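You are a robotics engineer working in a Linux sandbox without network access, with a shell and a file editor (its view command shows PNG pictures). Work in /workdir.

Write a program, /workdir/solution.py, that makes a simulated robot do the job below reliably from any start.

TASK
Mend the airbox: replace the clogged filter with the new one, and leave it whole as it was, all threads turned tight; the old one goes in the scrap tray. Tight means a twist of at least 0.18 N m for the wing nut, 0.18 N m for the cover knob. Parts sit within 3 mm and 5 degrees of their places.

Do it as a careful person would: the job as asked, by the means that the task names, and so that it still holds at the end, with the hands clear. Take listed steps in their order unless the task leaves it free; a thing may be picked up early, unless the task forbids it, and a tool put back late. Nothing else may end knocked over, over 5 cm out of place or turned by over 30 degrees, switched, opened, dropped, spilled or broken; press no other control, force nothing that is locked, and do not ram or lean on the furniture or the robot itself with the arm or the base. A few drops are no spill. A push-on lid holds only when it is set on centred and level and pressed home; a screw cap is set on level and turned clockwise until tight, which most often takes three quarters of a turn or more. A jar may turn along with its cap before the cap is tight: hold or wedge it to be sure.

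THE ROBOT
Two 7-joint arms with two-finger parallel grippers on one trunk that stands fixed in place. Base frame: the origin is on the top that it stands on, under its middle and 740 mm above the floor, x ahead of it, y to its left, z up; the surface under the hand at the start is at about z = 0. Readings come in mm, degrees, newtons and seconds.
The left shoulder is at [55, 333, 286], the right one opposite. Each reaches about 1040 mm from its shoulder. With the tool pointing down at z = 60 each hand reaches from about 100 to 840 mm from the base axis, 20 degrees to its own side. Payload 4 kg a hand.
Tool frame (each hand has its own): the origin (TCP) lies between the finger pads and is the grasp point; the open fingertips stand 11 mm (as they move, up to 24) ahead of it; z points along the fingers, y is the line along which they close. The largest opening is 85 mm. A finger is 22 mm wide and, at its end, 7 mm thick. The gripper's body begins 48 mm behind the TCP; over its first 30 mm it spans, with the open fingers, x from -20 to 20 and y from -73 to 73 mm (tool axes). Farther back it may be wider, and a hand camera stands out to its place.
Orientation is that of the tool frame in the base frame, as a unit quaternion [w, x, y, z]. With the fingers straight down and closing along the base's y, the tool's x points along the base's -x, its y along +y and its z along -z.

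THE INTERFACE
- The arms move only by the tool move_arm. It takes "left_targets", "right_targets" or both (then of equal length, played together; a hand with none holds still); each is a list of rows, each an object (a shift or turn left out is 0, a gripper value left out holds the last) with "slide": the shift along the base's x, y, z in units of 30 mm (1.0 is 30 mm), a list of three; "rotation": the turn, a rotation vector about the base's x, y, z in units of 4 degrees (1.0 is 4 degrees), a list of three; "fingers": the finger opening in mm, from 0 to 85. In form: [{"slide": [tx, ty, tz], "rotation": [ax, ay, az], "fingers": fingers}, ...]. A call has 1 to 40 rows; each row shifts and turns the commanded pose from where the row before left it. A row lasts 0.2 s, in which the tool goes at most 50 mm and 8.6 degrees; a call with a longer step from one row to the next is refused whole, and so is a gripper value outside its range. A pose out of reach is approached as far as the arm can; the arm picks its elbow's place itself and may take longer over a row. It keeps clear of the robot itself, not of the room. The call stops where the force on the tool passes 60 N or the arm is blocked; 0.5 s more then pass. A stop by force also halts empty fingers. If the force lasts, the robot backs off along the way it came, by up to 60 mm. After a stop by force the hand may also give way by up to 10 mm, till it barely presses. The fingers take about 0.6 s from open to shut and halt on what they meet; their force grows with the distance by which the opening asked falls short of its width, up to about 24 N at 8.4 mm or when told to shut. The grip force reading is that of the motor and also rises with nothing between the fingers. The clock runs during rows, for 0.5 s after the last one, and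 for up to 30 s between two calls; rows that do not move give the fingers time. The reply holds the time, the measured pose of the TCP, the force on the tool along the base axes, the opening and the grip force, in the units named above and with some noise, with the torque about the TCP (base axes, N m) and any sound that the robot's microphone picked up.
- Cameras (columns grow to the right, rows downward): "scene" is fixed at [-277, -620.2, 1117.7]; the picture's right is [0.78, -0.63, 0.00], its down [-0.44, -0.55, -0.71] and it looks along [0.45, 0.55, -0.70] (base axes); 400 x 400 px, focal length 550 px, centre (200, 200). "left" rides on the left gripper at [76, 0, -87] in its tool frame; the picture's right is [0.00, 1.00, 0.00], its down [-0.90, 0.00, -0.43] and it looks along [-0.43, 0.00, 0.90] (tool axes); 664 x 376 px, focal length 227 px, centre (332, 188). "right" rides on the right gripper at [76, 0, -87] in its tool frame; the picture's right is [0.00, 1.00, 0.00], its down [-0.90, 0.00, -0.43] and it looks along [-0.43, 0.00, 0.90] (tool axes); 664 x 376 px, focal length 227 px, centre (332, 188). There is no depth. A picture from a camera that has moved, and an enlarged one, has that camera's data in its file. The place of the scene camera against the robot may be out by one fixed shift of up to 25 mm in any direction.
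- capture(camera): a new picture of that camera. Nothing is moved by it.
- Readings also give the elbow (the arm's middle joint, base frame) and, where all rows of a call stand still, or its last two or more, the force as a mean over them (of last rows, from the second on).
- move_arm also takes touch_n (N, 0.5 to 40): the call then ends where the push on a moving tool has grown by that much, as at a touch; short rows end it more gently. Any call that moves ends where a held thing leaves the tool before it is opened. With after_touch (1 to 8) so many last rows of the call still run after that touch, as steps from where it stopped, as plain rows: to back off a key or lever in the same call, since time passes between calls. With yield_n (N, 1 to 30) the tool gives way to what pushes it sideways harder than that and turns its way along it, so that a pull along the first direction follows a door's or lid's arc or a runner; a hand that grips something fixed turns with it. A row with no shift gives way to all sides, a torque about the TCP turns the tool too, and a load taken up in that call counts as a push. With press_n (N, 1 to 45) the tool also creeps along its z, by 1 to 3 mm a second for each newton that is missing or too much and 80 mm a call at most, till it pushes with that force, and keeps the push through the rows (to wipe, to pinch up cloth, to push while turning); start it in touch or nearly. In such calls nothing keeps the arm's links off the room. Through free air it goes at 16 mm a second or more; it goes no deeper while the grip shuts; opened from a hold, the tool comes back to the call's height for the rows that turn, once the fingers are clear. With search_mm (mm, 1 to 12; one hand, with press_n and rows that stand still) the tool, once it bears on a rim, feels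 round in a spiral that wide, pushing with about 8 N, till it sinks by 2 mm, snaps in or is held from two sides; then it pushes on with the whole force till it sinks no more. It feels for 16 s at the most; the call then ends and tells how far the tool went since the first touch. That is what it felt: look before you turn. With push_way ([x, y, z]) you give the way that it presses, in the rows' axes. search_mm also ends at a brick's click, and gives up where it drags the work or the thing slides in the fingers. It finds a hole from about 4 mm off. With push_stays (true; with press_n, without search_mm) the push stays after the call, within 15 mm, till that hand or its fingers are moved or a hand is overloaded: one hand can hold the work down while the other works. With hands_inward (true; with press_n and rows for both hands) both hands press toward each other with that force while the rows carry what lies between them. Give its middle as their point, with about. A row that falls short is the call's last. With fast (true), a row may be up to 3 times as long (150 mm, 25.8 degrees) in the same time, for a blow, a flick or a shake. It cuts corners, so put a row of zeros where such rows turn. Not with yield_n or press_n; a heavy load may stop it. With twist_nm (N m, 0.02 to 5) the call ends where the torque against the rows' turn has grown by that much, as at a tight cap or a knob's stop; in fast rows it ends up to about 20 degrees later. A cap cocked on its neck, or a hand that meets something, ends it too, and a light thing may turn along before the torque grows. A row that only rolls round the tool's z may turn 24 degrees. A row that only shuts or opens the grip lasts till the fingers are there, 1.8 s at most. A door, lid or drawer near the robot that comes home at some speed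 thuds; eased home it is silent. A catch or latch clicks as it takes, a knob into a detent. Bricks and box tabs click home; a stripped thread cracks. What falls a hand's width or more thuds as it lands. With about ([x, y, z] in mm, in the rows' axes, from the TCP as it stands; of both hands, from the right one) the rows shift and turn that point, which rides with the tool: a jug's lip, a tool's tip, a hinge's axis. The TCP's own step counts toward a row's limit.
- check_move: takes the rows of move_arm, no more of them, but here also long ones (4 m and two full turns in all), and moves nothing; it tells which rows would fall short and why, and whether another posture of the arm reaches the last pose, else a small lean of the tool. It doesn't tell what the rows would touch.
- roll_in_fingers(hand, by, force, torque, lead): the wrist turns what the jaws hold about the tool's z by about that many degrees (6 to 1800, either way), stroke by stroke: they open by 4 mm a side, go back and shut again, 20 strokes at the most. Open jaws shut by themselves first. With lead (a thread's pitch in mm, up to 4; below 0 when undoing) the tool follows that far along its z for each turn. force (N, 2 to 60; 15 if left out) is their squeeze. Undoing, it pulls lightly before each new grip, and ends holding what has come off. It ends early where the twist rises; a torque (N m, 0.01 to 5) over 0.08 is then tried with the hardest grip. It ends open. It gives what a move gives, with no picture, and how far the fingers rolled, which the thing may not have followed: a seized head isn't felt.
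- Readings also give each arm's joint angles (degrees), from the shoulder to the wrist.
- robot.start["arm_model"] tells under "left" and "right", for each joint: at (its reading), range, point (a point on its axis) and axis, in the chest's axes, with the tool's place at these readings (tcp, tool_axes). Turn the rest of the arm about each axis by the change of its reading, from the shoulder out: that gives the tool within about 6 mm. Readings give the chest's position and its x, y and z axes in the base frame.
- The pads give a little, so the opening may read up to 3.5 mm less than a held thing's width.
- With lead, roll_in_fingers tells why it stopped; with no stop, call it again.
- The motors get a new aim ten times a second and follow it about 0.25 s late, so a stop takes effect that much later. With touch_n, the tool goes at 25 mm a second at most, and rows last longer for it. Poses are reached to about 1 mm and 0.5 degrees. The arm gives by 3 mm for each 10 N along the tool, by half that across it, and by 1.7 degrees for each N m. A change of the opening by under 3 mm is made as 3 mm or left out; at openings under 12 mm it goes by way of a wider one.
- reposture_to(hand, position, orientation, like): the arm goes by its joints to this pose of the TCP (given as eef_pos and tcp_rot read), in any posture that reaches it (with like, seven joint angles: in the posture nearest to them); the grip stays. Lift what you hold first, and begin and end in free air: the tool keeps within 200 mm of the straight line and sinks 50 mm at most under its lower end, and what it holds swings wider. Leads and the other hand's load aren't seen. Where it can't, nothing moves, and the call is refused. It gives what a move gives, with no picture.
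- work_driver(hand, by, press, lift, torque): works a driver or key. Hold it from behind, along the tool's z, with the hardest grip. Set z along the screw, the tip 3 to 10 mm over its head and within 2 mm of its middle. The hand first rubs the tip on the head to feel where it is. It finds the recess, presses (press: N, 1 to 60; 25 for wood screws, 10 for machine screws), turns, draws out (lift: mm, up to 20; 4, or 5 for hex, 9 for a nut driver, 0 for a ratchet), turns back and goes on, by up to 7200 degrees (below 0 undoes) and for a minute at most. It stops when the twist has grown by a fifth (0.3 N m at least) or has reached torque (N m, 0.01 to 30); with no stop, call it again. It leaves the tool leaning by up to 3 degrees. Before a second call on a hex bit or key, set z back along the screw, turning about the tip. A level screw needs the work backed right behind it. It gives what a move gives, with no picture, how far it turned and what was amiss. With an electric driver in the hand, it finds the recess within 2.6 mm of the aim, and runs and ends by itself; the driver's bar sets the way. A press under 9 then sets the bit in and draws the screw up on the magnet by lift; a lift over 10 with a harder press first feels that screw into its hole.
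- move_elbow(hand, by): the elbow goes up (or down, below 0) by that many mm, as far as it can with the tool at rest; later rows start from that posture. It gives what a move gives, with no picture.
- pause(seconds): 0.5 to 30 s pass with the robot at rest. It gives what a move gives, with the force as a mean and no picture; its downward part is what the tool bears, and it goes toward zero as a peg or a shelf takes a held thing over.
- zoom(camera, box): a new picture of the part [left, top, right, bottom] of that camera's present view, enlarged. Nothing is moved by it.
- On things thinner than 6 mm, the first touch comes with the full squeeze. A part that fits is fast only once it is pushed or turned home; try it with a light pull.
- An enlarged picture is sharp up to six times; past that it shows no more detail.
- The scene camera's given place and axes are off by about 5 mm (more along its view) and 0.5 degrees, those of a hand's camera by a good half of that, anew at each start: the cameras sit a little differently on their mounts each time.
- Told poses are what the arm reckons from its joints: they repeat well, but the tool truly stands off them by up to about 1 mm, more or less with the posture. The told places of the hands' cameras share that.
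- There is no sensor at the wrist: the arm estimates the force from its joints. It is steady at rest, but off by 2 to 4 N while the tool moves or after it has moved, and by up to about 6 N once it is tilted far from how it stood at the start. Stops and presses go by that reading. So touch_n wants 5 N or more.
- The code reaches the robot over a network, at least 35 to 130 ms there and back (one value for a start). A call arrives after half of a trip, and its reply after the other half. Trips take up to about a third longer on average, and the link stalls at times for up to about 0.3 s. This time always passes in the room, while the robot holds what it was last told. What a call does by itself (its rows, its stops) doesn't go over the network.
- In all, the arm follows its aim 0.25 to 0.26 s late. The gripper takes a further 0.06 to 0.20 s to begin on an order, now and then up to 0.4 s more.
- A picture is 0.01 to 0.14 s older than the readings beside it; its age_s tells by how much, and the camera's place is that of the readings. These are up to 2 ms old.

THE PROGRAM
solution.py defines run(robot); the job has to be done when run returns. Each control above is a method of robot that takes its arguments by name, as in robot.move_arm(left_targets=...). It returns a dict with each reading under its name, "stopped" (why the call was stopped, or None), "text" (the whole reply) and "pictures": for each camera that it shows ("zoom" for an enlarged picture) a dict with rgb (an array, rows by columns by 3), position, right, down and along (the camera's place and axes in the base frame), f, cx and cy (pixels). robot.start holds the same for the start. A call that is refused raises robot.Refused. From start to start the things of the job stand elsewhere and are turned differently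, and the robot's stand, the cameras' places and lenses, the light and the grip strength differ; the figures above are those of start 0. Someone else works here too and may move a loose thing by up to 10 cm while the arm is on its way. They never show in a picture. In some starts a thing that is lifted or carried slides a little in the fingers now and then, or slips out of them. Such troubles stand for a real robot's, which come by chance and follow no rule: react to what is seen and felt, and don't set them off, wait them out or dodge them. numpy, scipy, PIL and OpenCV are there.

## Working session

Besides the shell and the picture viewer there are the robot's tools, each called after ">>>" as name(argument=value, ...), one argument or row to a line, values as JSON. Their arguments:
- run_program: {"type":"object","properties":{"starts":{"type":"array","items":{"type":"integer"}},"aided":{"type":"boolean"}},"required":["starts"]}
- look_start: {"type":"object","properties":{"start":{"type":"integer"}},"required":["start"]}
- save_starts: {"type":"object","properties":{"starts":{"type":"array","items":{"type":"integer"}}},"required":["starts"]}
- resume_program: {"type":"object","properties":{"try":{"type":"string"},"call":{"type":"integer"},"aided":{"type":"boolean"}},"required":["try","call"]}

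Start 0 reads:
time_s: 0.0
left_eef_pos: [420.4, 344.4, 409.2]
left_tcp_rot: [0.0, -0.001, 1.0, 0.001]
left_contact_force: [0.0, -0.2, 0.0]
left_moment: [0.02, 0.0, 0.0]
left_width: 85.2
left_grasp_force: 0.1
left_joint angles: [-57.7, 24.4, -86.3, 79.4, 24.7, 98.2, 155.4]
left_elbow: [140.0, 478.1, 672.0]
right_eef_pos: [459.9, -3.3, 397.1]
right_tcp_rot: [0.0, 0.0, 1.0, 0.001]
right_contact_force: [-0.1, 0.0, 0.1]
right_moment: [0.01, -0.02, 0.01]
right_width: 85.2
right_grasp_force: 0.1
right_joint angles: [37.3, 29.5, -3.7, 50.7, 1.8, 99.8, 139.8]
right_elbow: [228.0, -209.0, 652.0]
chest position: [0.1, -0.0, 285.8]
chest axes: [[1.0, 0.0, 0.0], [0.0, 1.0, 0.0], [0.0, 0.0, 1.0]]
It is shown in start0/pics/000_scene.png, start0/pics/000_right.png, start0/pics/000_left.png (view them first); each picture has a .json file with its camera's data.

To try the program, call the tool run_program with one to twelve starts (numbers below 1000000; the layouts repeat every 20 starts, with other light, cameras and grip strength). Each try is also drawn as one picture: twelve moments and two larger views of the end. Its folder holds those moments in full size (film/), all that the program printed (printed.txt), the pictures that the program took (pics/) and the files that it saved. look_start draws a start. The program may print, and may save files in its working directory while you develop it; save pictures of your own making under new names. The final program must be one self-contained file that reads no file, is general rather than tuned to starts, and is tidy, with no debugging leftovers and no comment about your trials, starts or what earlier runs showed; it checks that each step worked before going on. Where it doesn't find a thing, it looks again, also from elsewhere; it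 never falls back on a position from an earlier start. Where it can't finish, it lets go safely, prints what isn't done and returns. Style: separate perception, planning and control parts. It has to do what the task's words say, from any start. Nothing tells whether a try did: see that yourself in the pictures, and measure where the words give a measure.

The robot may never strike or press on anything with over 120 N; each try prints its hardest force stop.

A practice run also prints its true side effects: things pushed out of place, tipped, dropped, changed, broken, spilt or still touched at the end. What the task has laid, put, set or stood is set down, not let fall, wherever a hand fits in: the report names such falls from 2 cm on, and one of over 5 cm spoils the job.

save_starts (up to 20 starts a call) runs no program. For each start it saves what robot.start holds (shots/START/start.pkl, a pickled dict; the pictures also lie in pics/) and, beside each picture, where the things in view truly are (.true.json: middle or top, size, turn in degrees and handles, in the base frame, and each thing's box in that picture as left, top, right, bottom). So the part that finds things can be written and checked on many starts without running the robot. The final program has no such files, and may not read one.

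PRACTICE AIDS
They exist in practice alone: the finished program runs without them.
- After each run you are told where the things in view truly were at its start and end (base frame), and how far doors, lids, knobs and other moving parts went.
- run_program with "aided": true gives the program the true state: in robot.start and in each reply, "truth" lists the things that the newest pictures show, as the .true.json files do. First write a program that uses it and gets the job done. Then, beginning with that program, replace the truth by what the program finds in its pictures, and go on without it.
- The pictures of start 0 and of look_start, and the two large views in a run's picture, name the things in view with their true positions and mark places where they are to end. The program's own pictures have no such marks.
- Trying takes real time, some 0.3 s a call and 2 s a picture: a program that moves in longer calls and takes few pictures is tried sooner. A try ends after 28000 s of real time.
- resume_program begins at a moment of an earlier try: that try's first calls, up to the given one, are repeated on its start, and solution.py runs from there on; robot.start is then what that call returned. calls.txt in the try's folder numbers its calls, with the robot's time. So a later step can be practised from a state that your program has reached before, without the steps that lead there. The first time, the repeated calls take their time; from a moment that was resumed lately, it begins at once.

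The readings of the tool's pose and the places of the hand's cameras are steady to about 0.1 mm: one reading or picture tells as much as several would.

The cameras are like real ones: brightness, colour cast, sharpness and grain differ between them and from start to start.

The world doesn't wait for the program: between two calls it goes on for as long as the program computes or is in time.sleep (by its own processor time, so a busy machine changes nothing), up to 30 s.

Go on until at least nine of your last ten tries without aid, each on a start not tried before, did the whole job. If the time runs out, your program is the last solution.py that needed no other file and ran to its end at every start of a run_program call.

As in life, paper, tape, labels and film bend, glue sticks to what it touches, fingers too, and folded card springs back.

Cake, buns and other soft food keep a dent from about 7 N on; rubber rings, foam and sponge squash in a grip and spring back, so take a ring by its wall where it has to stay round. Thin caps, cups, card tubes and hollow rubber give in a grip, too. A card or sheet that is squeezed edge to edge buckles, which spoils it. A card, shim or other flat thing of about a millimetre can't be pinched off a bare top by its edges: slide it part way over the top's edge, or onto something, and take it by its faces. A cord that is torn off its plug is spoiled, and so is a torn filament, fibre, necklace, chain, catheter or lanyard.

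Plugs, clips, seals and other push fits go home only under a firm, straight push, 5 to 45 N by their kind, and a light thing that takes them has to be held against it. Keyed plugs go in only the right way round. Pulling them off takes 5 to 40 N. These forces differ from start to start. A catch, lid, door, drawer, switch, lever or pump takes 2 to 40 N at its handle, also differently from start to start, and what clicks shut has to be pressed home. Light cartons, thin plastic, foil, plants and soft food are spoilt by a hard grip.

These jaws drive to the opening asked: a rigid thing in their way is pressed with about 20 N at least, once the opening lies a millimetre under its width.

```bash
cd /workdir; ls -laR . | head -50; cat start0/pics/*.json; nproc; free -g; python3 -c "import cv2, scipy, numpy; print(cv2.__version__, scipy.__version__, numpy.__version__)"
```

```text
.:
total 16
drwxr-xr-x  4 agent agent 4096 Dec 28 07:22 .
drwxr-xr-x 22 root  root  4096 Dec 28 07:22 ..
drwxr-xr-x  2 agent agent 4096 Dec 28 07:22 pics
drwxr-xr-x  3 agent agent 4096 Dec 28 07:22 start0

./pics:
total 8
drwxr-xr-x 2 agent agent 4096 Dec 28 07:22 .
drwxr-xr-x 4 agent agent 4096 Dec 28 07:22 ..

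./start0:
total 12
drwxr-xr-x 3 agent agent 4096 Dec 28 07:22 .
drwxr-xr-x 4 agent agent 4096 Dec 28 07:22 ..
drwxr-xr-x 2 agent agent 4096 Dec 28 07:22 pics

./start0/pics:
total 896
drwxr-xr-x 2 agent agent   4096 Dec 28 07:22 .
drwxr-xr-x 3 agent agent   4096 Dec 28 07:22 ..
-rw-r--r-- 1 agent agent    193 Jan  1  1970 000_left.json
-rw-r--r-- 1 agent agent 305966 Jan  1  1970 000_left.png
-rw-r--r-- 1 agent agent    187 Jan  1  1970 000_right.json
-rw-r--r-- 1 agent agent 362143 Jan  1  1970 000_right.png
-rw-r--r-- 1 agent agent    198 Jan  1  1970 000_scene.json
-rw-r--r-- 1 agent agent 221706 Jan  1  1970 000_scene.png
{"position": [343.7, 344.6, 495.4], "right": [-0.0002, 1.0, 0.0014], "down": [0.9034, -0.0004, 0.4287], "along": [0.4287, 0.0014, -0.9034], "f": 227.0, "cx": 332.0, "cy": 188.0, "age_s": 0.021}{"position": [383.5, -3.7, 483.4], "right": [0.0019, 1.0, 0.001], "down": [0.9026, -0.0022, 0.4307], "along": [0.4307, 0.0, -0.9026], "f": 227.0, "cx": 332.0, "cy": 188.0, "age_s": 0.026}{"position": [-277.0, -620.2, 1117.7], "right": [0.7778, -0.6285, 0.0], "down": [-0.4405, -0.5452, -0.7133], "along": [0.4483, 0.5548, -0.7009], "f": 549.5, "cx": 200.0, "cy": 200.0, "age_s": 0.088}2
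               total        used        free      shared  buff/cache   available
Mem:               3           0           3           0           0           3
Swap:              0           0           0
4.12.0 1.16.1 2.3.5
```

View /workdir/start0/pics/000_scene.png

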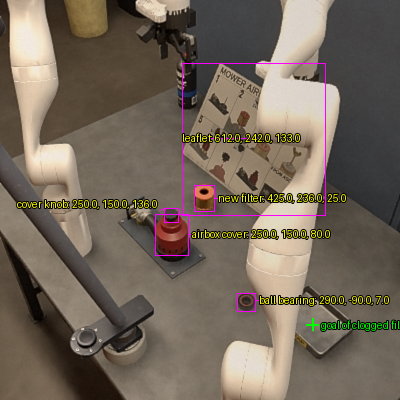

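View /workdir/start0/pics/000_right.png

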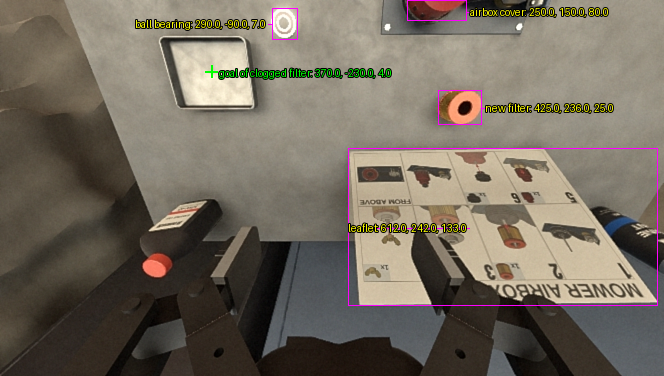

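View /workdir/start0/pics/000_left.png

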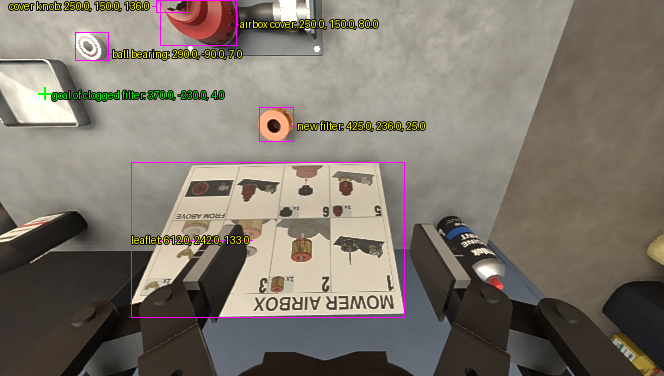

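>>> save_starts(
  starts=[0,1,2,3,4,5,6,7,8,9,10,11,12,13,14,15,16,17,18,19],
)

```text
shots/0: start.pkl, pics/000_scene.true.json, pics/000_right.true.json, pics/000_left.true.json
shots/1: start.pkl, pics/000_scene.true.json, pics/000_right.true.json, pics/000_left.true.json
shots/2: start.pkl, pics/000_scene.true.json, pics/000_right.true.json, pics/000_left.true.json
shots/3: start.pkl, pics/000_scene.true.json, pics/000_right.true.json, pics/000_left.true.json
shots/4: start.pkl, pics/000_scene.true.json, pics/000_right.true.json, pics/000_left.true.json
shots/5: start.pkl, pics/000_scene.true.json, pics/000_right.true.json, pics/000_left.true.json
shots/6: start.pkl, pics/000_scene.true.json, pics/000_right.true.json, pics/000_left.true.json
shots/7: start.pkl, pics/000_scene.true.json, pics/000_right.true.json, pics/000_left.true.json
shots/8: start.pkl, pics/000_scene.true.json, pics/000_right.true.json, pics/000_left.true.json
shots/9: start.pkl, pics/000_scene.true.json, pics/000_right.true.json, pics/000_left.true.json
shots/10: start.pkl, pics/000_scene.true.json, pics/000_right.true.json, pics/000_left.true.json
shots/11: start.pkl, pics/000_scene.true.json, pics/000_right.true.json, pics/000_left.true.json
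shots/12: start.pkl, pics/000_scene.true.json, pics/000_right.true.json, pics/000_left.true.json
shots/13: start.pkl, pics/000_scene.true.json, pics/000_right.true.json, pics/000_left.true.json
shots/14: start.pkl, pics/000_scene.true.json, pics/000_right.true.json, pics/000_left.true.json
shots/15: start.pkl, pics/000_scene.true.json, pics/000_right.true.json, pics/000_left.true.json
shots/16: start.pkl, pics/000_scene.true.json, pics/000_right.true.json, pics/000_left.true.json
shots/17: start.pkl, pics/000_scene.true.json, pics/000_right.true.json, pics/000_left.true.json
shots/18: start.pkl, pics/000_scene.true.json, pics/000_right.true.json, pics/000_left.true.json
shots/19: start.pkl, pics/000_scene.true.json, pics/000_right.true.json, pics/000_left.true.json
```

```bash
cd /workdir; ls -R shots/0; cat shots/0/pics/*.true.json; python3 -c "
import pickle
d=pickle.load(open('shots/0/start.pkl','rb'))
for k,v in d.items():
    if k=='pictures':
        for c,p in v.items(): print(c,{a:(b.shape if a=='rgb' else b) for a,b in p.items()})
    else: print(k,repr(v))
"
```

```text
shots/0:
pics
start.pkl

shots/0/pics:
000_left.json
000_left.png
000_left.true.json
000_right.json
000_right.png
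000_right.true.json
000_scene.json
000_scene.png
000_scene.true.json
{"time_s": 0.0, "things": [{"name": "new filter", "centre": [425.0, 236.0, 25.0], "size": [58.0, 58.0, 50.0], "yaw": -55.0, "tilt": 0, "foot_top_z": [0.0, 50.0], "box": [259, 107, 293, 141]}, {"name": "airbox cover", "centre": [250.0, 150.0, 80.0], "size": [82.0, 82.0, 88.0], "yaw": -90.0, "tilt": 0, "foot_top_z": [36.0, 124.0], "box": [160, 0, 236, 45]}, {"name": "cover knob", "centre": [250.0, 150.0, 136.0], "size": [36.0, 35.0, 23.0], "yaw": -90.0, "tilt": 0, "foot_top_z": [124.0, 147.0], "box": [156, 0, 187, 12]}, {"name": "scrap tray", "top": [370.0, -230.0, 4.0], "size": [140.0, 110.0], "yaw": -90.0}, {"name": "leaflet", "centre": [612.0, 242.0, 133.0], "size": [420.0, 193.0, 265.0], "yaw": -89.0, "tilt": 0, "foot_top_z": [0.0, 265.0], "box": [131, 162, 404, 317]}, {"name": "ball bearing", "centre": [290.0, -90.0, 7.0], "size": [42.0, 42.0, 14.0], "yaw": -85.0, "tilt": 0, "foot_top_z": [0.0, 14.0], "box": [75, 32, 108, 60]}]}{"time_s": 0.0, "things": [{"name": "new filter", "centre": [425.0, 236.0, 25.0], "size": [58.0, 58.0, 50.0], "yaw": -55.0, "tilt": 0, "foot_top_z": [0.0, 50.0], "box": [438, 90, 481, 124]}, {"name": "airbox cover", "centre": [250.0, 150.0, 80.0], "size": [82.0, 82.0, 88.0], "yaw": -90.0, "tilt": 0, "foot_top_z": [36.0, 124.0], "box": [407, 0, 466, 20]}, {"name": "cover knob", "centre": [250.0, 150.0, 136.0], "size": [36.0, 35.0, 23.0], "yaw": -90.0, "tilt": 0, "foot_top_z": [124.0, 147.0]}, {"name": "scrap tray", "top": [370.0, -230.0, 4.0], "size": [140.0, 110.0], "yaw": -90.0}, {"name": "leaflet", "centre": [612.0, 242.0, 133.0], "size": [420.0, 193.0, 265.0], "yaw": -89.0, "tilt": 0, "foot_top_z": [0.0, 265.0], "box": [348, 148, 657, 305]}, {"name": "ball bearing", "centre":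 [290.0, -90.0, 7.0], "size": [42.0, 42.0, 14.0], "yaw": -85.0, "tilt": 0, "foot_top_z": [0.0, 14.0], "box": [272, 8, 297, 39]}]}{"time_s": 0.0, "things": [{"name": "new filter", "centre": [425.0, 236.0, 25.0], "size": [58.0, 58.0, 50.0], "yaw": -55.0, "tilt": 0, "foot_top_z": [0.0, 50.0], "box": [194, 185, 214, 211]}, {"name": "airbox cover", "centre": [250.0, 150.0, 80.0], "size": [82.0, 82.0, 88.0], "yaw": -90.0, "tilt": 0, "foot_top_z": [36.0, 124.0], "box": [155, 214, 188, 255]}, {"name": "cover knob", "centre": [250.0, 150.0, 136.0], "size": [36.0, 35.0, 23.0], "yaw": -90.0, "tilt": 0, "foot_top_z": [124.0, 147.0], "box": [164, 208, 178, 222]}, {"name": "scrap tray", "top": [370.0, -230.0, 4.0], "size": [140.0, 110.0], "yaw": -90.0}, {"name": "leaflet", "centre": [612.0, 242.0, 133.0], "size": [420.0, 193.0, 265.0], "yaw": -89.0, "tilt": 0, "foot_top_z": [0.0, 265.0], "box": [182, 63, 325, 215]}, {"name": "ball bearing", "centre": [290.0, -90.0, 7.0], "size": [42.0, 42.0, 14.0], "yaw": -85.0, "tilt": 0, "foot_top_z": [0.0, 14.0], "box": [237, 293, 255, 311]}]}stopped None
text 'time_s: 0.0\nleft_eef_pos: [420.4, 344.4, 409.2]\nleft_tcp_rot: [0.0, -0.001, 1.0, 0.001]\nleft_contact_force: [0.0, -0.2, 0.0]\nleft_moment: [0.02, 0.0, 0.0]\nleft_width: 85.2\nleft_grasp_force: 0.1\nleft_joint angles: [-57.7, 24.4, -86.3, 79.4, 24.7, 98.2, 155.4]\nleft_elbow: [140.0, 478.1, 672.0]\nright_eef_pos: [459.9, -3.3, 397.1]\nright_tcp_rot: [0.0, 0.0, 1.0, 0.001]\nright_contact_force: [-0.1, 0.0, 0.1]\nright_moment: [0.01, -0.02, 0.01]\nright_width: 85.2\nright_grasp_force: 0.1\nright_joint angles: [37.3, 29.5, -3.7, 50.7, 1.8, 99.8, 139.8]\nright_elbow: [228.0, -209.0, 652.0]\nchest position: [0.1, -0.0, 285.8]\nchest axes: [[1.0, 0.0, 0.0], [0.0, 1.0, 0.0], [0.0, 0.0, 1.0]]'
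time_s 0.0
left_eef_pos [420.4, 344.4, 409.2]
left_tcp_rot [0.0, -0.001, 1.0, 0.001]
left_contact_force [0.0, -0.2, 0.0]
left_moment [0.02, 0.0, 0.0]
left_width 85.2
left_grasp_force 0.1
left_joint angles [-57.7, 24.4, -86.3, 79.4, 24.7, 98.2, 155.4]
left_elbow [140.0, 478.1, 672.0]
right_eef_pos [459.9, -3.3, 397.1]
right_tcp_rot [0.0, 0.0, 1.0, 0.001]
right_contact_force [-0.1, 0.0, 0.1]
right_moment [0.01, -0.02, 0.01]
right_width 85.2
right_grasp_force 0.1
right_joint angles [37.3, 29.5, -3.7, 50.7, 1.8, 99.8, 139.8]
right_elbow [228.0, -209.0, 652.0]
chest position [0.1, -0.0, 285.8]
chest axes [[1.0, 0.0, 0.0], [0.0, 1.0, 0.0], [0.0, 0.0, 1.0]]
scene {'position': array([-277. , -620.2, 1117.7]), 'right': array([ 0.7778, -0.6285,  0.    ]), 'down': array([-0.4405, -0.5452, -0.7133]), 'along': array([ 0.4483,  0.5548, -0.7009]), 'f': 549.5, 'cx': 200.0, 'cy': 200.0, 'age_s': 0.088, 'rgb': (400, 400, 3)}
right {'position': array([383.5,  -3.7, 483.4]), 'right': array([0.0019, 1.    , 0.001 ]), 'down': array([ 0.9026, -0.0022,  0.4307]), 'along': array([ 0.4307,  0.    , -0.9026]), 'f': 227.0, 'cx': 332.0, 'cy': 188.0, 'age_s': 0.026, 'rgb': (376, 664, 3)}
left {'position': array([343.7, 344.6, 495.4]), 'right': array([-2.0e-04,  1.0e+00,  1.4e-03]), 'down': array([ 9.034e-01, -4.000e-04,  4.287e-01]), 'along': array([ 0.4287,  0.0014, -0.9034]), 'f': 227.0, 'cx': 332.0, 'cy': 188.0, 'age_s': 0.021, 'rgb': (376, 664, 3)}
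arm_model {'left': {'at': [-57.7, 24.43, -86.27, 79.39, 24.73, 98.21, 155.41], 'range': [[-175.0, 175.0], [-126.0, 126.0], [-175.0, 175.0], [2.0, 145.0], [-175.0, 175.0], [-117.0, 117.0], [-175.0, 175.0]], 'point': [[60.0, 330.0, -128.3], [55.5, 332.9, 0.0], [96.6, 409.8, 191.6], [140.3, 478.3, 385.8], [325.3, 387.6, 417.8], [420.7, 343.9, 432.8], [420.5, 344.1, 265.3]], 'axis': [[0.0, 0.0, -1.0], [-0.8453, 0.5343, 0.0], [0.221, 0.3496, 0.9105], [0.4305, 0.8027, -0.4127], [0.9008, -0.4105, 0.1412], [0.4145, 0.9101, 0.0017], [-0.0007, 0.0022, -1.0]], 'slides': [False, False, False, False, False, False, False], 'tcp': [420.4, 344.4, 123.3], 'tool_axes': [[-1.0, -0.0019, 0.0007], [-0.0019, 1.0, 0.0022], [-0.0007, 0.0022, -1.0]]}, 'right': {'at': [37.34, 29.47, -3.66, 50.66, 1.78, 99.82, 139.75], 'range': [[-175.0, 175.0], [-126.0, 126.0], [-175.0, 175.0], [2.0, 145.0], [-175.0, 175.0], [-117.0, 117.0], [-175.0, 175.0]], 'point': [[60.0, -330.0, -128.3], [63.3, -334.3, 0.0], [149.4, -276.6, 183.2], [227.6, -208.9, 366.6], [380.2, -71.5, 402.7], [459.8, -4.0, 420.9], [459.8, -3.6, 253.5]], 'axis': [[0.0, 0.0, 1.0], [-0.6066, 0.795, 0.0], [-0.3911, -0.2984, -0.8706], [-0.6495, 0.7598, 0.0314], [-0.7523, -0.6359, -0.1723], [-0.6457, 0.7636, 0.0008], [-0.0007, -0.0017, 1.0]], 'slides': [False, False, False, False, False, False, False], 'tcp': [459.9, -3.4, 111.4], 'tool_axes': [[-1.0, 0.0005, -0.0007], [0.0005, 1.0, 0.0017], [0.0007, 0.0017, -1.0]]}}
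```

```bash
cd /workdir; mkdir -p dev; cat > dev/mont.py <<'E'
import pickle, numpy as np, cv2
ims=[pickle.load(open(f'shots/{i}/start.pkl','rb'))['pictures'] for i in range(20)]
rows=[np.hstack([ims[r*5+c]['scene']['rgb'] for c in range(5)]) for r in range(4)]
cv2.imwrite('dev/scene_all.png',np.vstack(rows)[...,::-1])
for h in range(2):
  rows=[np.hstack([ims[h*10+r*2+c][s]['rgb'][:300] for c in range(2) for s in ('left','right')]) for r in range(5)]
  cv2.imwrite(f'dev/hand_all{h}.png',np.vstack(rows)[...,::-1])
E
python3 dev/mont.py
```

```text
(no output)
```

View /workdir/dev/scene_all.png

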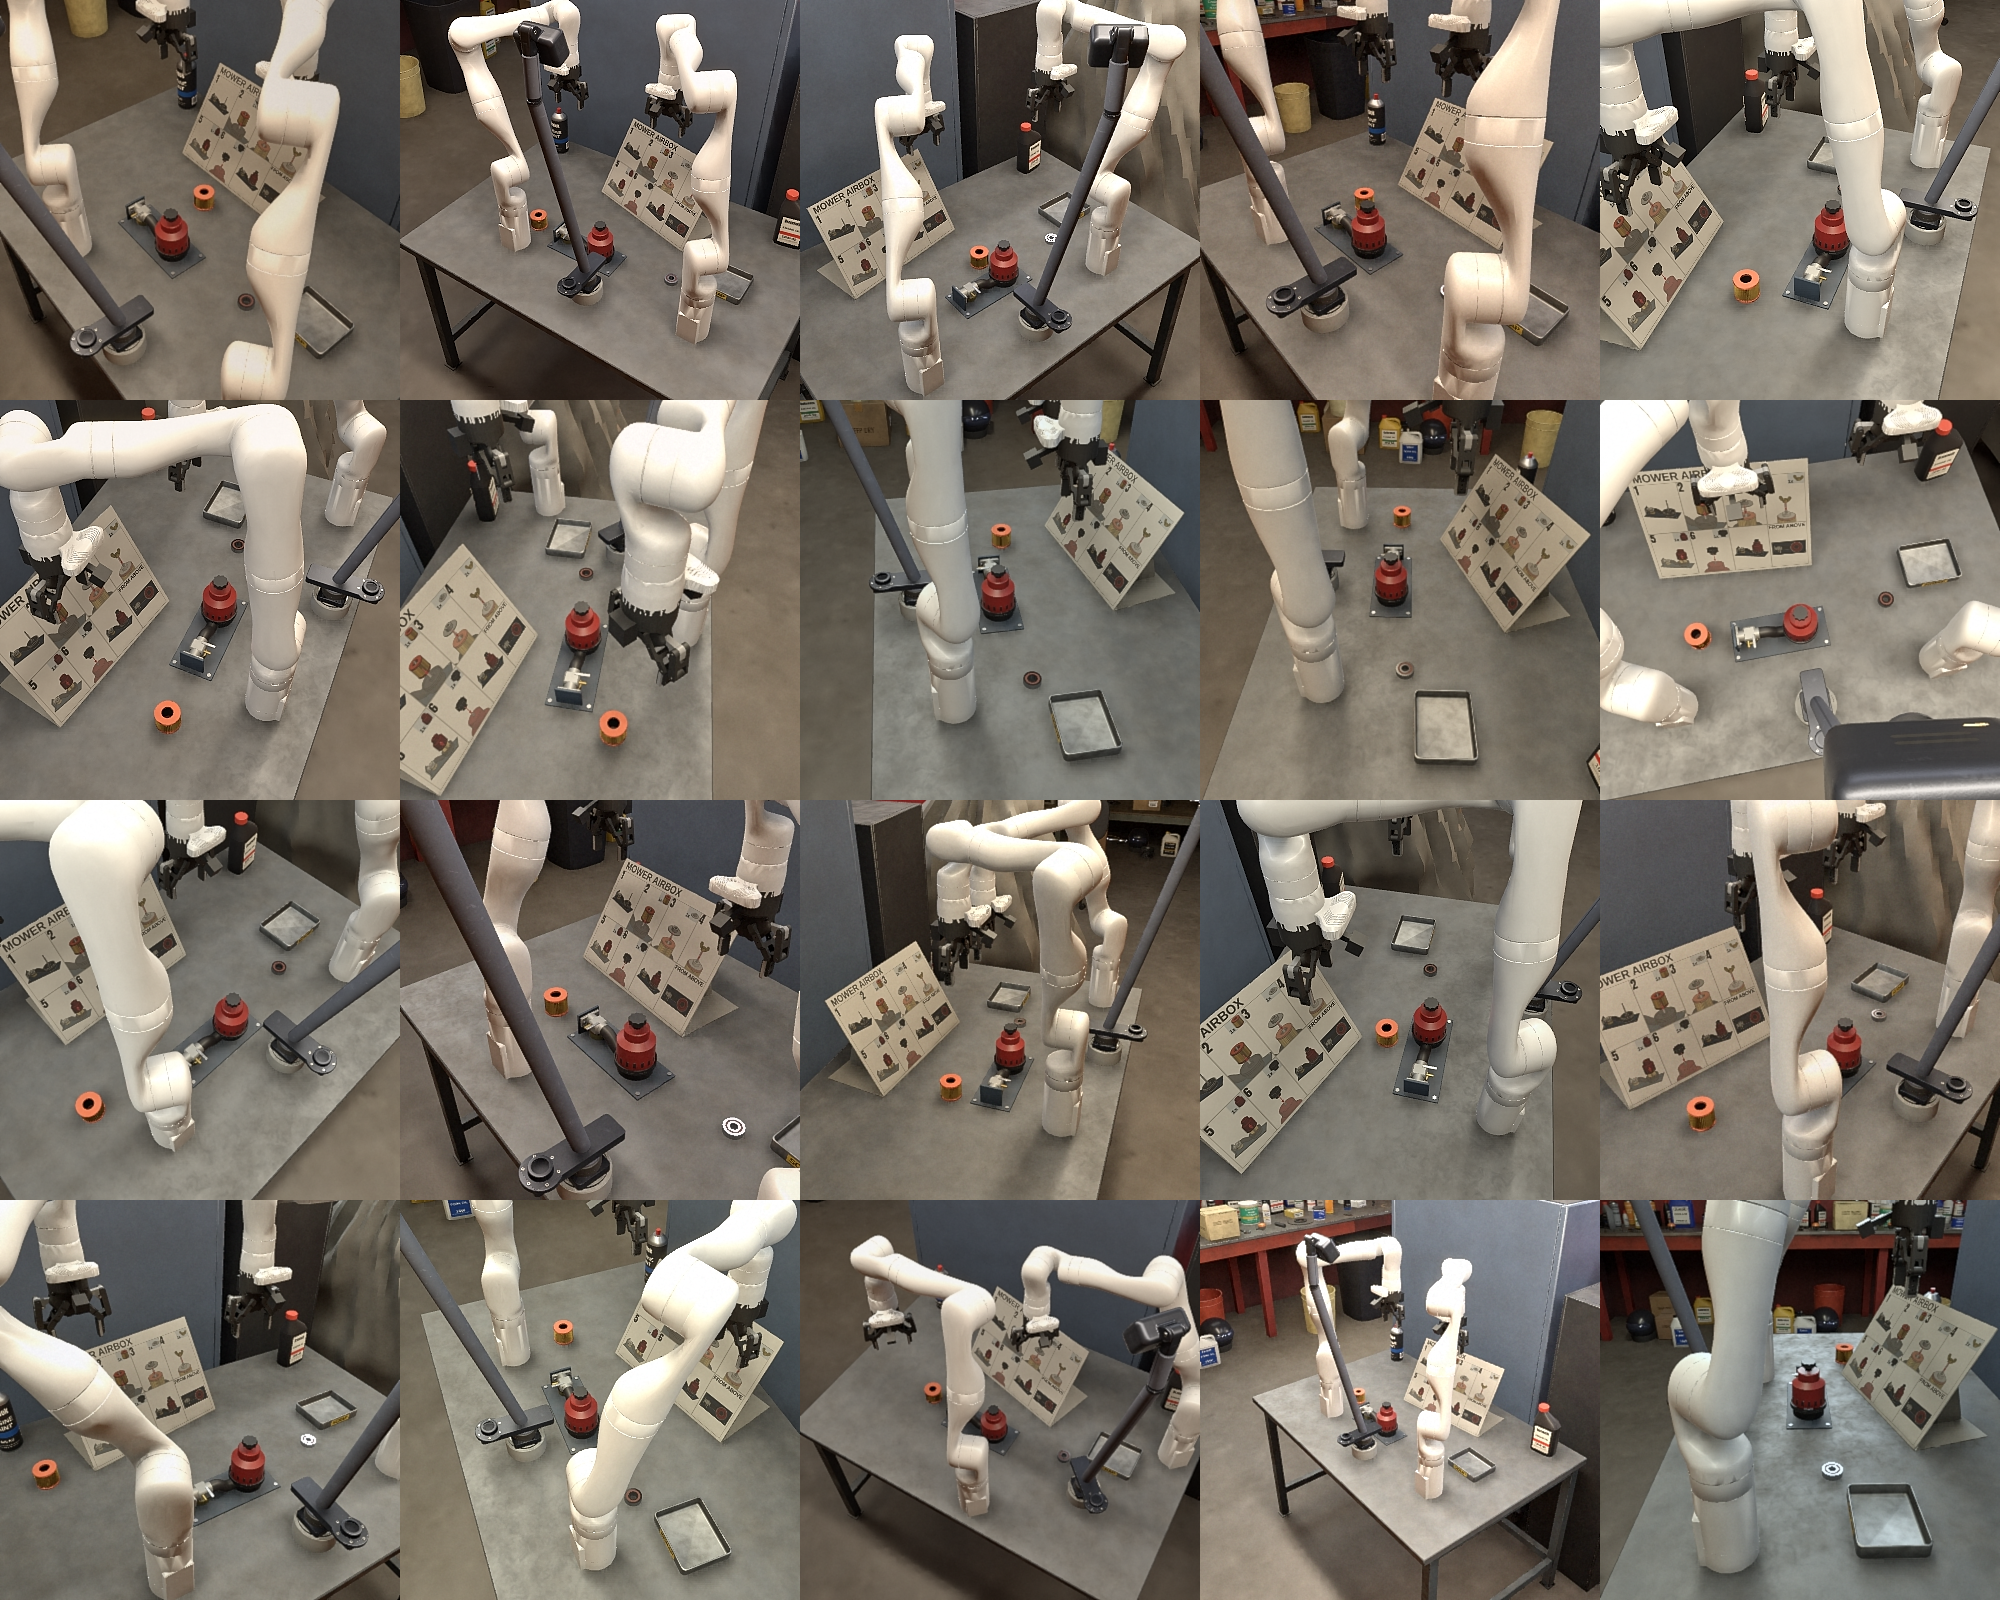

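```bash
cd /workdir; cat > dev/tab.py <<'E'
import json,pickle
for i in range(20):
    T={}
    for c in ('scene','left','right'):
        for t in json.load(open(f'shots/{i}/pics/000_{c}.true.json'))['things']:
            T[t['name']]=t
    d=pickle.load(open(f'shots/{i}/start.pkl','rb'))
    print(i,'L',d['left_eef_pos'],d['left_tcp_rot'],'R',d['right_eef_pos'],d['right_tcp_rot'],d['chest position'], d['pictures']['left']['f'],d['pictures']['right']['f'])
    print('   ',' | '.join(f"{n}:{t.get('centre',t.get('top'))} y{t['yaw']:.0f} {t['size']}" for n,t in sorted(T.items())))
E
python3 dev/tab.py
```

```text
0 L [420.4, 344.4, 409.2] [0.0, -0.001, 1.0, 0.001] R [459.9, -3.3, 397.1] [0.0, 0.0, 1.0, 0.001] [0.1, -0.0, 285.8] 227.0 227.0
    airbox cover:[250.0, 150.0, 80.0] y-90 [82.0, 82.0, 88.0] | ball bearing:[290.0, -90.0, 7.0] y-85 [42.0, 42.0, 14.0] | cover knob:[250.0, 150.0, 136.0] y-90 [36.0, 35.0, 23.0] | leaflet:[612.0, 242.0, 133.0] y-89 [420.0, 193.0, 265.0] | new filter:[425.0, 236.0, 25.0] y-55 [58.0, 58.0, 50.0] | scrap tray:[370.0, -230.0, 4.0] y-90 [140.0, 110.0]
1 L [411.3, 355.3, 360.4] [0.001, -0.001, 1.0, -0.001] R [374.1, -41.2, 408.6] [0.0, 0.0, 1.0, 0.001] [0.0, -0.1, 285.7] 227.0 227.0
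    airbox cover:[150.0, 50.0, 80.0] y-90 [82.0, 82.0, 88.0] | cover knob:[150.0, 50.0, 136.0] y-90 [36.0, 35.0, 23.0] | leaflet:[476.0, 17.0, 133.0] y-107 [420.0, 193.0, 265.0] | new filter:[165.0, 319.0, 25.0] y-180 [58.0, 58.0, 50.0] | scrap tray:[270.0, -330.0, 4.0] y-90 [140.0, 110.0] | spray can:[590.0, 550.0, 98.0] y-100 [66.0, 66.0, 196.0]
2 L [543.2, -15.2, 328.6] [0.0, -0.001, 1.0, 0.0] R [329.5, -320.6, 428.2] [0.0, 0.0, 1.0, 0.0] [-0.2, 0.2, 285.8] 227.0 227.0
    airbox cover:[200.0, -50.0, 80.0] y-90 [82.0, 82.0, 88.0] | ball bearing:[240.0, -290.0, 7.0] y-85 [42.0, 42.0, 14.0] | cover knob:[200.0, -50.0, 136.0] y-90 [36.0, 35.0, 23.0] | leaflet:[545.0, 149.0, 133.0] y-79 [420.0, 193.0, 265.0] | new filter:[306.0, -39.0, 25.0] y-51 [58.0, 58.0, 50.0] | scrap tray:[320.0, -430.0, 15.0] y-90 [150.0, 120.0, 30.0]
3 L [371.1, 271.1, 386.9] [0.0, 0.0, 1.0, 0.0] R [375.7, -21.7, 399.4] [0.0, 0.0, 1.0, 0.0] [0.0, -0.0, 285.7] 227.0 227.0
    airbox cover:[200.0, 100.0, 80.0] y-90 [82.0, 82.0, 88.0] | ball bearing:[240.0, -140.0, 7.0] y-85 [42.0, 42.0, 14.0] | cover knob:[200.0, 100.0, 136.0] y-90 [36.0, 35.0, 23.0] | leaflet:[557.0, 80.0, 133.0] y-94 [420.0, 193.0, 265.0] | new filter:[320.0, 273.0, 25.0] y65 [58.0, 58.0, 50.0] | scrap tray:[320.0, -280.0, 4.0] y-90 [140.0, 110.0]
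4 L [440.0, 494.9, 360.8] [0.002, -0.002, 1.0, 0.0] R [375.8, 17.1, 302.1] [0.0, -0.001, 1.0, 0.0] [0.0, -0.0, 285.9] 227.0 227.0
    airbox cover:[200.0, 150.0, 80.0] y-90 [82.0, 82.0, 88.0] | ball bearing:[240.0, -90.0, 7.0] y-85 [42.0, 42.0, 14.0] | cover knob:[200.0, 150.0, 136.0] y-90 [36.0, 35.0, 23.0] | leaflet:[577.0, 367.0, 133.0] y-86 [420.0, 193.0, 265.0] | new filter:[331.0, 351.0, 25.0] y-113 [58.0, 58.0, 50.0] | scrap tray:[320.0, -230.0, 15.0] y-90 [150.0, 120.0, 30.0] | spray can:[640.0, 650.0, 98.0] y-100 [66.0, 66.0, 196.0]
5 L [403.9, 479.4, 402.1] [0.0, -0.001, 1.0, 0.0] R [373.3, 50.0, 347.9] [0.0, 0.0, 1.0, 0.0] [0.0, 0.1, 285.8] 227.0 227.0
    airbox cover:[250.0, 150.0, 80.0] y-90 [82.0, 82.0, 88.0] | ball bearing:[290.0, -90.0, 7.0] y-85 [42.0, 42.0, 14.0] | cover knob:[250.0, 150.0, 136.0] y-90 [36.0, 35.0, 23.0] | leaflet:[516.0, 349.0, 133.0] y-100 [420.0, 193.0, 265.0] | new filter:[243.0, 462.0, 25.0] y7 [58.0, 58.0, 50.0] | scrap tray:[370.0, -230.0, 15.0] y-90 [150.0, 120.0, 30.0]
6 L [352.4, 495.0, 351.1] [0.001, 0.0, 1.0, 0.0] R [370.0, 66.1, 419.6] [-0.001, 0.0, 1.0, 0.0] [-0.1, -0.1, 285.7] 227.0 227.0
    airbox cover:[283.0, 212.0, 80.0] y-135 [82.0, 82.0, 88.0] | cover knob:[283.0, 212.0, 136.0] y-135 [36.0, 35.0, 23.0] | leaflet:[592.0, 156.0, 133.0] y-147 [420.0, 193.0, 265.0] | new filter:[362.0, 444.0, 25.0] y11 [58.0, 58.0, 50.0] | scrap tray:[99.0, -141.0, 4.0] y-135 [140.0, 110.0]
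7 L [362.9, 98.6, 361.1] [0.002, 0.0, 1.0, 0.0] R [322.0, -193.3, 405.7] [0.0, 0.0, 1.0, -0.001] [-0.1, -0.0, 286.0] 227.0 227.0
    airbox cover:[200.0, -50.0, 80.0] y-90 [82.0, 82.0, 88.0] | ball bearing:[240.0, -290.0, 7.0] y-85 [42.0, 42.0, 14.0] | cover knob:[200.0, -50.0, 136.0] y-90 [36.0, 35.0, 23.0] | leaflet:[544.0, 134.0, 133.0] y-78 [420.0, 193.0, 265.0] | new filter:[258.0, 256.0, 25.0] y24 [58.0, 58.0, 50.0] | scrap tray:[320.0, -430.0, 4.0] y-90 [140.0, 110.0]
8 L [369.4, 71.2, 366.5] [0.0, 0.0, 1.0, 0.0] R [326.1, -187.7, 431.0] [0.0, 0.0, 1.0, 0.0] [0.1, 0.0, 285.8] 227.0 227.0
    airbox cover:[200.0, -50.0, 80.0] y-90 [82.0, 82.0, 88.0] | ball bearing:[240.0, -290.0, 7.0] y-85 [42.0, 42.0, 14.0] | cover knob:[200.0, -50.0, 136.0] y-90 [36.0, 35.0, 23.0] | leaflet:[507.0, 62.0, 133.0] y-70 [420.0, 193.0, 265.0] | new filter:[221.0, 322.0, 25.0] y12 [58.0, 58.0, 50.0] | scrap tray:[320.0, -430.0, 4.0] y-90 [140.0, 110.0]
9 L [364.8, 93.2, 366.0] [0.0, -0.001, 1.0, 0.001] R [411.2, -205.4, 387.2] [0.0, 0.0, 1.0, 0.0] [0.0, 0.1, 286.0] 227.0 227.0
    airbox cover:[200.0, 0.0, 80.0] y-90 [82.0, 82.0, 88.0] | ball bearing:[240.0, -240.0, 7.0] y-85 [42.0, 42.0, 14.0] | cover knob:[200.0, 0.0, 136.0] y-90 [36.0, 35.0, 23.0] | leaflet:[491.0, 137.0, 133.0] y-95 [420.0, 193.0, 265.0] | new filter:[224.0, 262.0, 25.0] y-89 [58.0, 58.0, 50.0] | scrap tray:[320.0, -380.0, 15.0] y-90 [150.0, 120.0, 30.0]
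10 L [414.1, 444.3, 409.5] [0.0, 0.0, 1.0, 0.0] R [375.8, -16.0, 301.7] [0.0, -0.001, 1.0, 0.0] [-0.0, 0.1, 285.9] 227.0 227.0
    airbox cover:[150.0, 50.0, 80.0] y-90 [82.0, 82.0, 88.0] | ball bearing:[190.0, -190.0, 7.0] y-85 [42.0, 42.0, 14.0] | cover knob:[150.0, 50.0, 136.0] y-90 [36.0, 35.0, 23.0] | leaflet:[500.0, 180.0, 133.0] y-89 [420.0, 193.0, 265.0] | new filter:[216.0, 438.0, 25.0] y-107 [58.0, 58.0, 50.0] | scrap tray:[270.0, -330.0, 15.0] y-90 [150.0, 120.0, 30.0] | spray can:[590.0, 550.0, 98.0] y-100 [66.0, 66.0, 196.0]
11 L [452.4, 491.2, 339.3] [0.0, -0.001, 1.0, 0.001] R [375.4, 16.9, 301.8] [0.0, -0.001, 1.0, -0.001] [-0.0, 0.1, 285.9] 227.0 227.0
    airbox cover:[250.0, 150.0, 80.0] y-90 [82.0, 82.0, 88.0] | ball bearing:[290.0, -90.0, 7.0] y-85 [42.0, 42.0, 14.0] | cover knob:[250.0, 150.0, 136.0] y-90 [36.0, 35.0, 23.0] | leaflet:[511.0, 365.0, 133.0] y-93 [420.0, 193.0, 265.0] | new filter:[234.0, 430.0, 25.0] y173 [58.0, 58.0, 50.0] | scrap tray:[370.0, -230.0, 15.0] y-90 [150.0, 120.0, 30.0] | spray can:[690.0, 650.0, 98.0] y-100 [66.0, 66.0, 196.0]
12 L [333.1, 316.0, 381.8] [0.0, 0.0, 1.0, 0.001] R [375.4, 19.0, 302.2] [0.0, -0.001, 1.0, 0.001] [0.1, 0.1, 285.8] 227.0 227.0
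    airbox cover:[250.0, 150.0, 80.0] y-90 [82.0, 82.0, 88.0] | ball bearing:[290.0, -90.0, 7.0] y-85 [42.0, 42.0, 14.0] | cover knob:[250.0, 150.0, 136.0] y-90 [36.0, 35.0, 23.0] | leaflet:[602.0, 161.0, 133.0] y-97 [420.0, 193.0, 265.0] | new filter:[366.0, 311.0, 25.0] y56 [58.0, 58.0, 50.0] | scrap tray:[370.0, -230.0, 15.0] y-90 [150.0, 120.0, 30.0]
13 L [427.5, 335.7, 380.3] [0.001, -0.001, 1.0, 0.0] R [369.8, -68.5, 426.4] [0.0, -0.001, 1.0, 0.001] [-0.2, -0.0, 285.9] 227.0 227.0
    airbox cover:[250.0, 150.0, 80.0] y-90 [82.0, 82.0, 88.0] | ball bearing:[290.0, -90.0, 7.0] y-85 [42.0, 42.0, 14.0] | cover knob:[250.0, 150.0, 136.0] y-90 [36.0, 35.0, 23.0] | leaflet:[586.0, 350.0, 133.0] y-111 [420.0, 193.0, 265.0] | new filter:[357.0, 177.0, 25.0] y-155 [58.0, 58.0, 50.0] | scrap tray:[370.0, -230.0, 15.0] y-90 [150.0, 120.0, 30.0]
14 L [357.9, 118.0, 411.7] [0.001, -0.001, 1.0, 0.001] R [334.2, -171.5, 421.7] [0.001, 0.0, 1.0, 0.0] [-0.1, -0.1, 285.7] 227.0 227.0
    airbox cover:[200.0, 0.0, 80.0] y-90 [82.0, 82.0, 88.0] | ball bearing:[240.0, -240.0, 7.0] y-85 [42.0, 42.0, 14.0] | cover knob:[200.0, 0.0, 136.0] y-90 [36.0, 35.0, 23.0] | leaflet:[553.0, 184.0, 133.0] y-101 [420.0, 193.0, 265.0] | new filter:[348.0, 331.0, 25.0] y-61 [58.0, 58.0, 50.0] | scrap tray:[320.0, -380.0, 4.0] y-90 [140.0, 110.0]
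15 L [412.5, 354.1, 399.5] [0.001, -0.001, 1.0, 0.0] R [372.0, -57.2, 335.3] [0.0, 0.0, 1.0, 0.0] [0.1, 0.1, 285.9] 227.0 227.0
    airbox cover:[200.0, 50.0, 80.0] y-90 [82.0, 82.0, 88.0] | ball bearing:[240.0, -190.0, 7.0] y-85 [42.0, 42.0, 14.0] | cover knob:[200.0, 50.0, 136.0] y-90 [36.0, 35.0, 23.0] | leaflet:[555.0, 186.0, 133.0] y-79 [420.0, 193.0, 265.0] | new filter:[449.0, 490.0, 25.0] y-116 [58.0, 58.0, 50.0] | scrap tray:[320.0, -330.0, 15.0] y-90 [150.0, 120.0, 30.0] | spray can:[640.0, 550.0, 98.0] y-100 [66.0, 66.0, 196.0]
16 L [337.4, 166.3, 419.0] [0.0, 0.0, 1.0, 0.0] R [429.8, -163.2, 335.2] [0.001, 0.0, 1.0, 0.001] [0.0, -0.1, 285.8] 227.0 227.0
    airbox cover:[150.0, 0.0, 80.0] y-90 [82.0, 82.0, 88.0] | ball bearing:[190.0, -240.0, 7.0] y-85 [42.0, 42.0, 14.0] | cover knob:[150.0, 0.0, 136.0] y-90 [36.0, 35.0, 23.0] | leaflet:[491.0, 55.0, 133.0] y-73 [420.0, 193.0, 265.0] | new filter:[217.0, 344.0, 25.0] y-107 [58.0, 58.0, 50.0] | oil bottle:[570.0, -480.0, 102.0] y-80 [100.0, 58.0, 203.0] | scrap tray:[270.0, -380.0, 15.0] y-90 [150.0, 120.0, 30.0]
17 L [426.8, 473.4, 373.5] [0.0, 0.0, 1.0, 0.0] R [371.3, 60.0, 302.6] [0.001, 0.0, 1.0, 0.0] [-0.1, 0.0, 285.8] 227.0 227.0
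    airbox cover:[283.0, 212.0, 80.0] y-135 [82.0, 82.0, 88.0] | ball bearing:[141.0, 14.0, 7.0] y-130 [42.0, 42.0, 14.0] | cover knob:[283.0, 212.0, 136.0] y-135 [36.0, 35.0, 23.0] | leaflet:[496.0, 39.0, 133.0] y-151 [420.0, 193.0, 265.0] | new filter:[491.0, 378.0, 25.0] y-119 [58.0, 58.0, 50.0] | scrap tray:[99.0, -141.0, 15.0] y-135 [150.0, 120.0, 30.0]
18 L [307.4, 217.3, 403.2] [0.0, -0.001, 1.0, 0.0] R [365.0, -90.9, 388.9] [0.0, 0.0, 1.0, 0.0] [0.1, 0.1, 285.8] 227.0 227.0
    airbox cover:[150.0, 50.0, 80.0] y-90 [82.0, 82.0, 88.0] | ball bearing:[190.0, -190.0, 7.0] y-85 [42.0, 42.0, 14.0] | cover knob:[150.0, 50.0, 136.0] y-90 [36.0, 35.0, 23.0] | leaflet:[489.0, 15.0, 133.0] y-82 [420.0, 193.0, 265.0] | new filter:[203.0, 335.0, 25.0] y-1 [58.0, 58.0, 50.0] | scrap tray:[270.0, -330.0, 4.0] y-90 [140.0, 110.0]
19 L [500.0, 473.7, 322.7] [0.0, 0.0, 1.0, 0.0] R [375.2, -26.0, 352.1] [0.0, 0.0, 1.0, 0.0] [-0.0, 0.1, 286.0] 227.0 227.0
    airbox cover:[200.0, 100.0, 80.0] y-90 [82.0, 82.0, 88.0] | ball bearing:[240.0, -140.0, 7.0] y-85 [42.0, 42.0, 14.0] | cover knob:[200.0, 100.0, 136.0] y-90 [36.0, 35.0, 23.0] | leaflet:[459.0, 162.0, 133.0] y-74 [420.0, 193.0, 265.0] | new filter:[328.0, 445.0, 25.0] y108 [58.0, 58.0, 50.0] | scrap tray:[320.0, -280.0, 15.0] y-90 [150.0, 120.0, 30.0] | spray can:[640.0, 600.0, 98.0] y-100 [66.0, 66.0, 196.0]
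```

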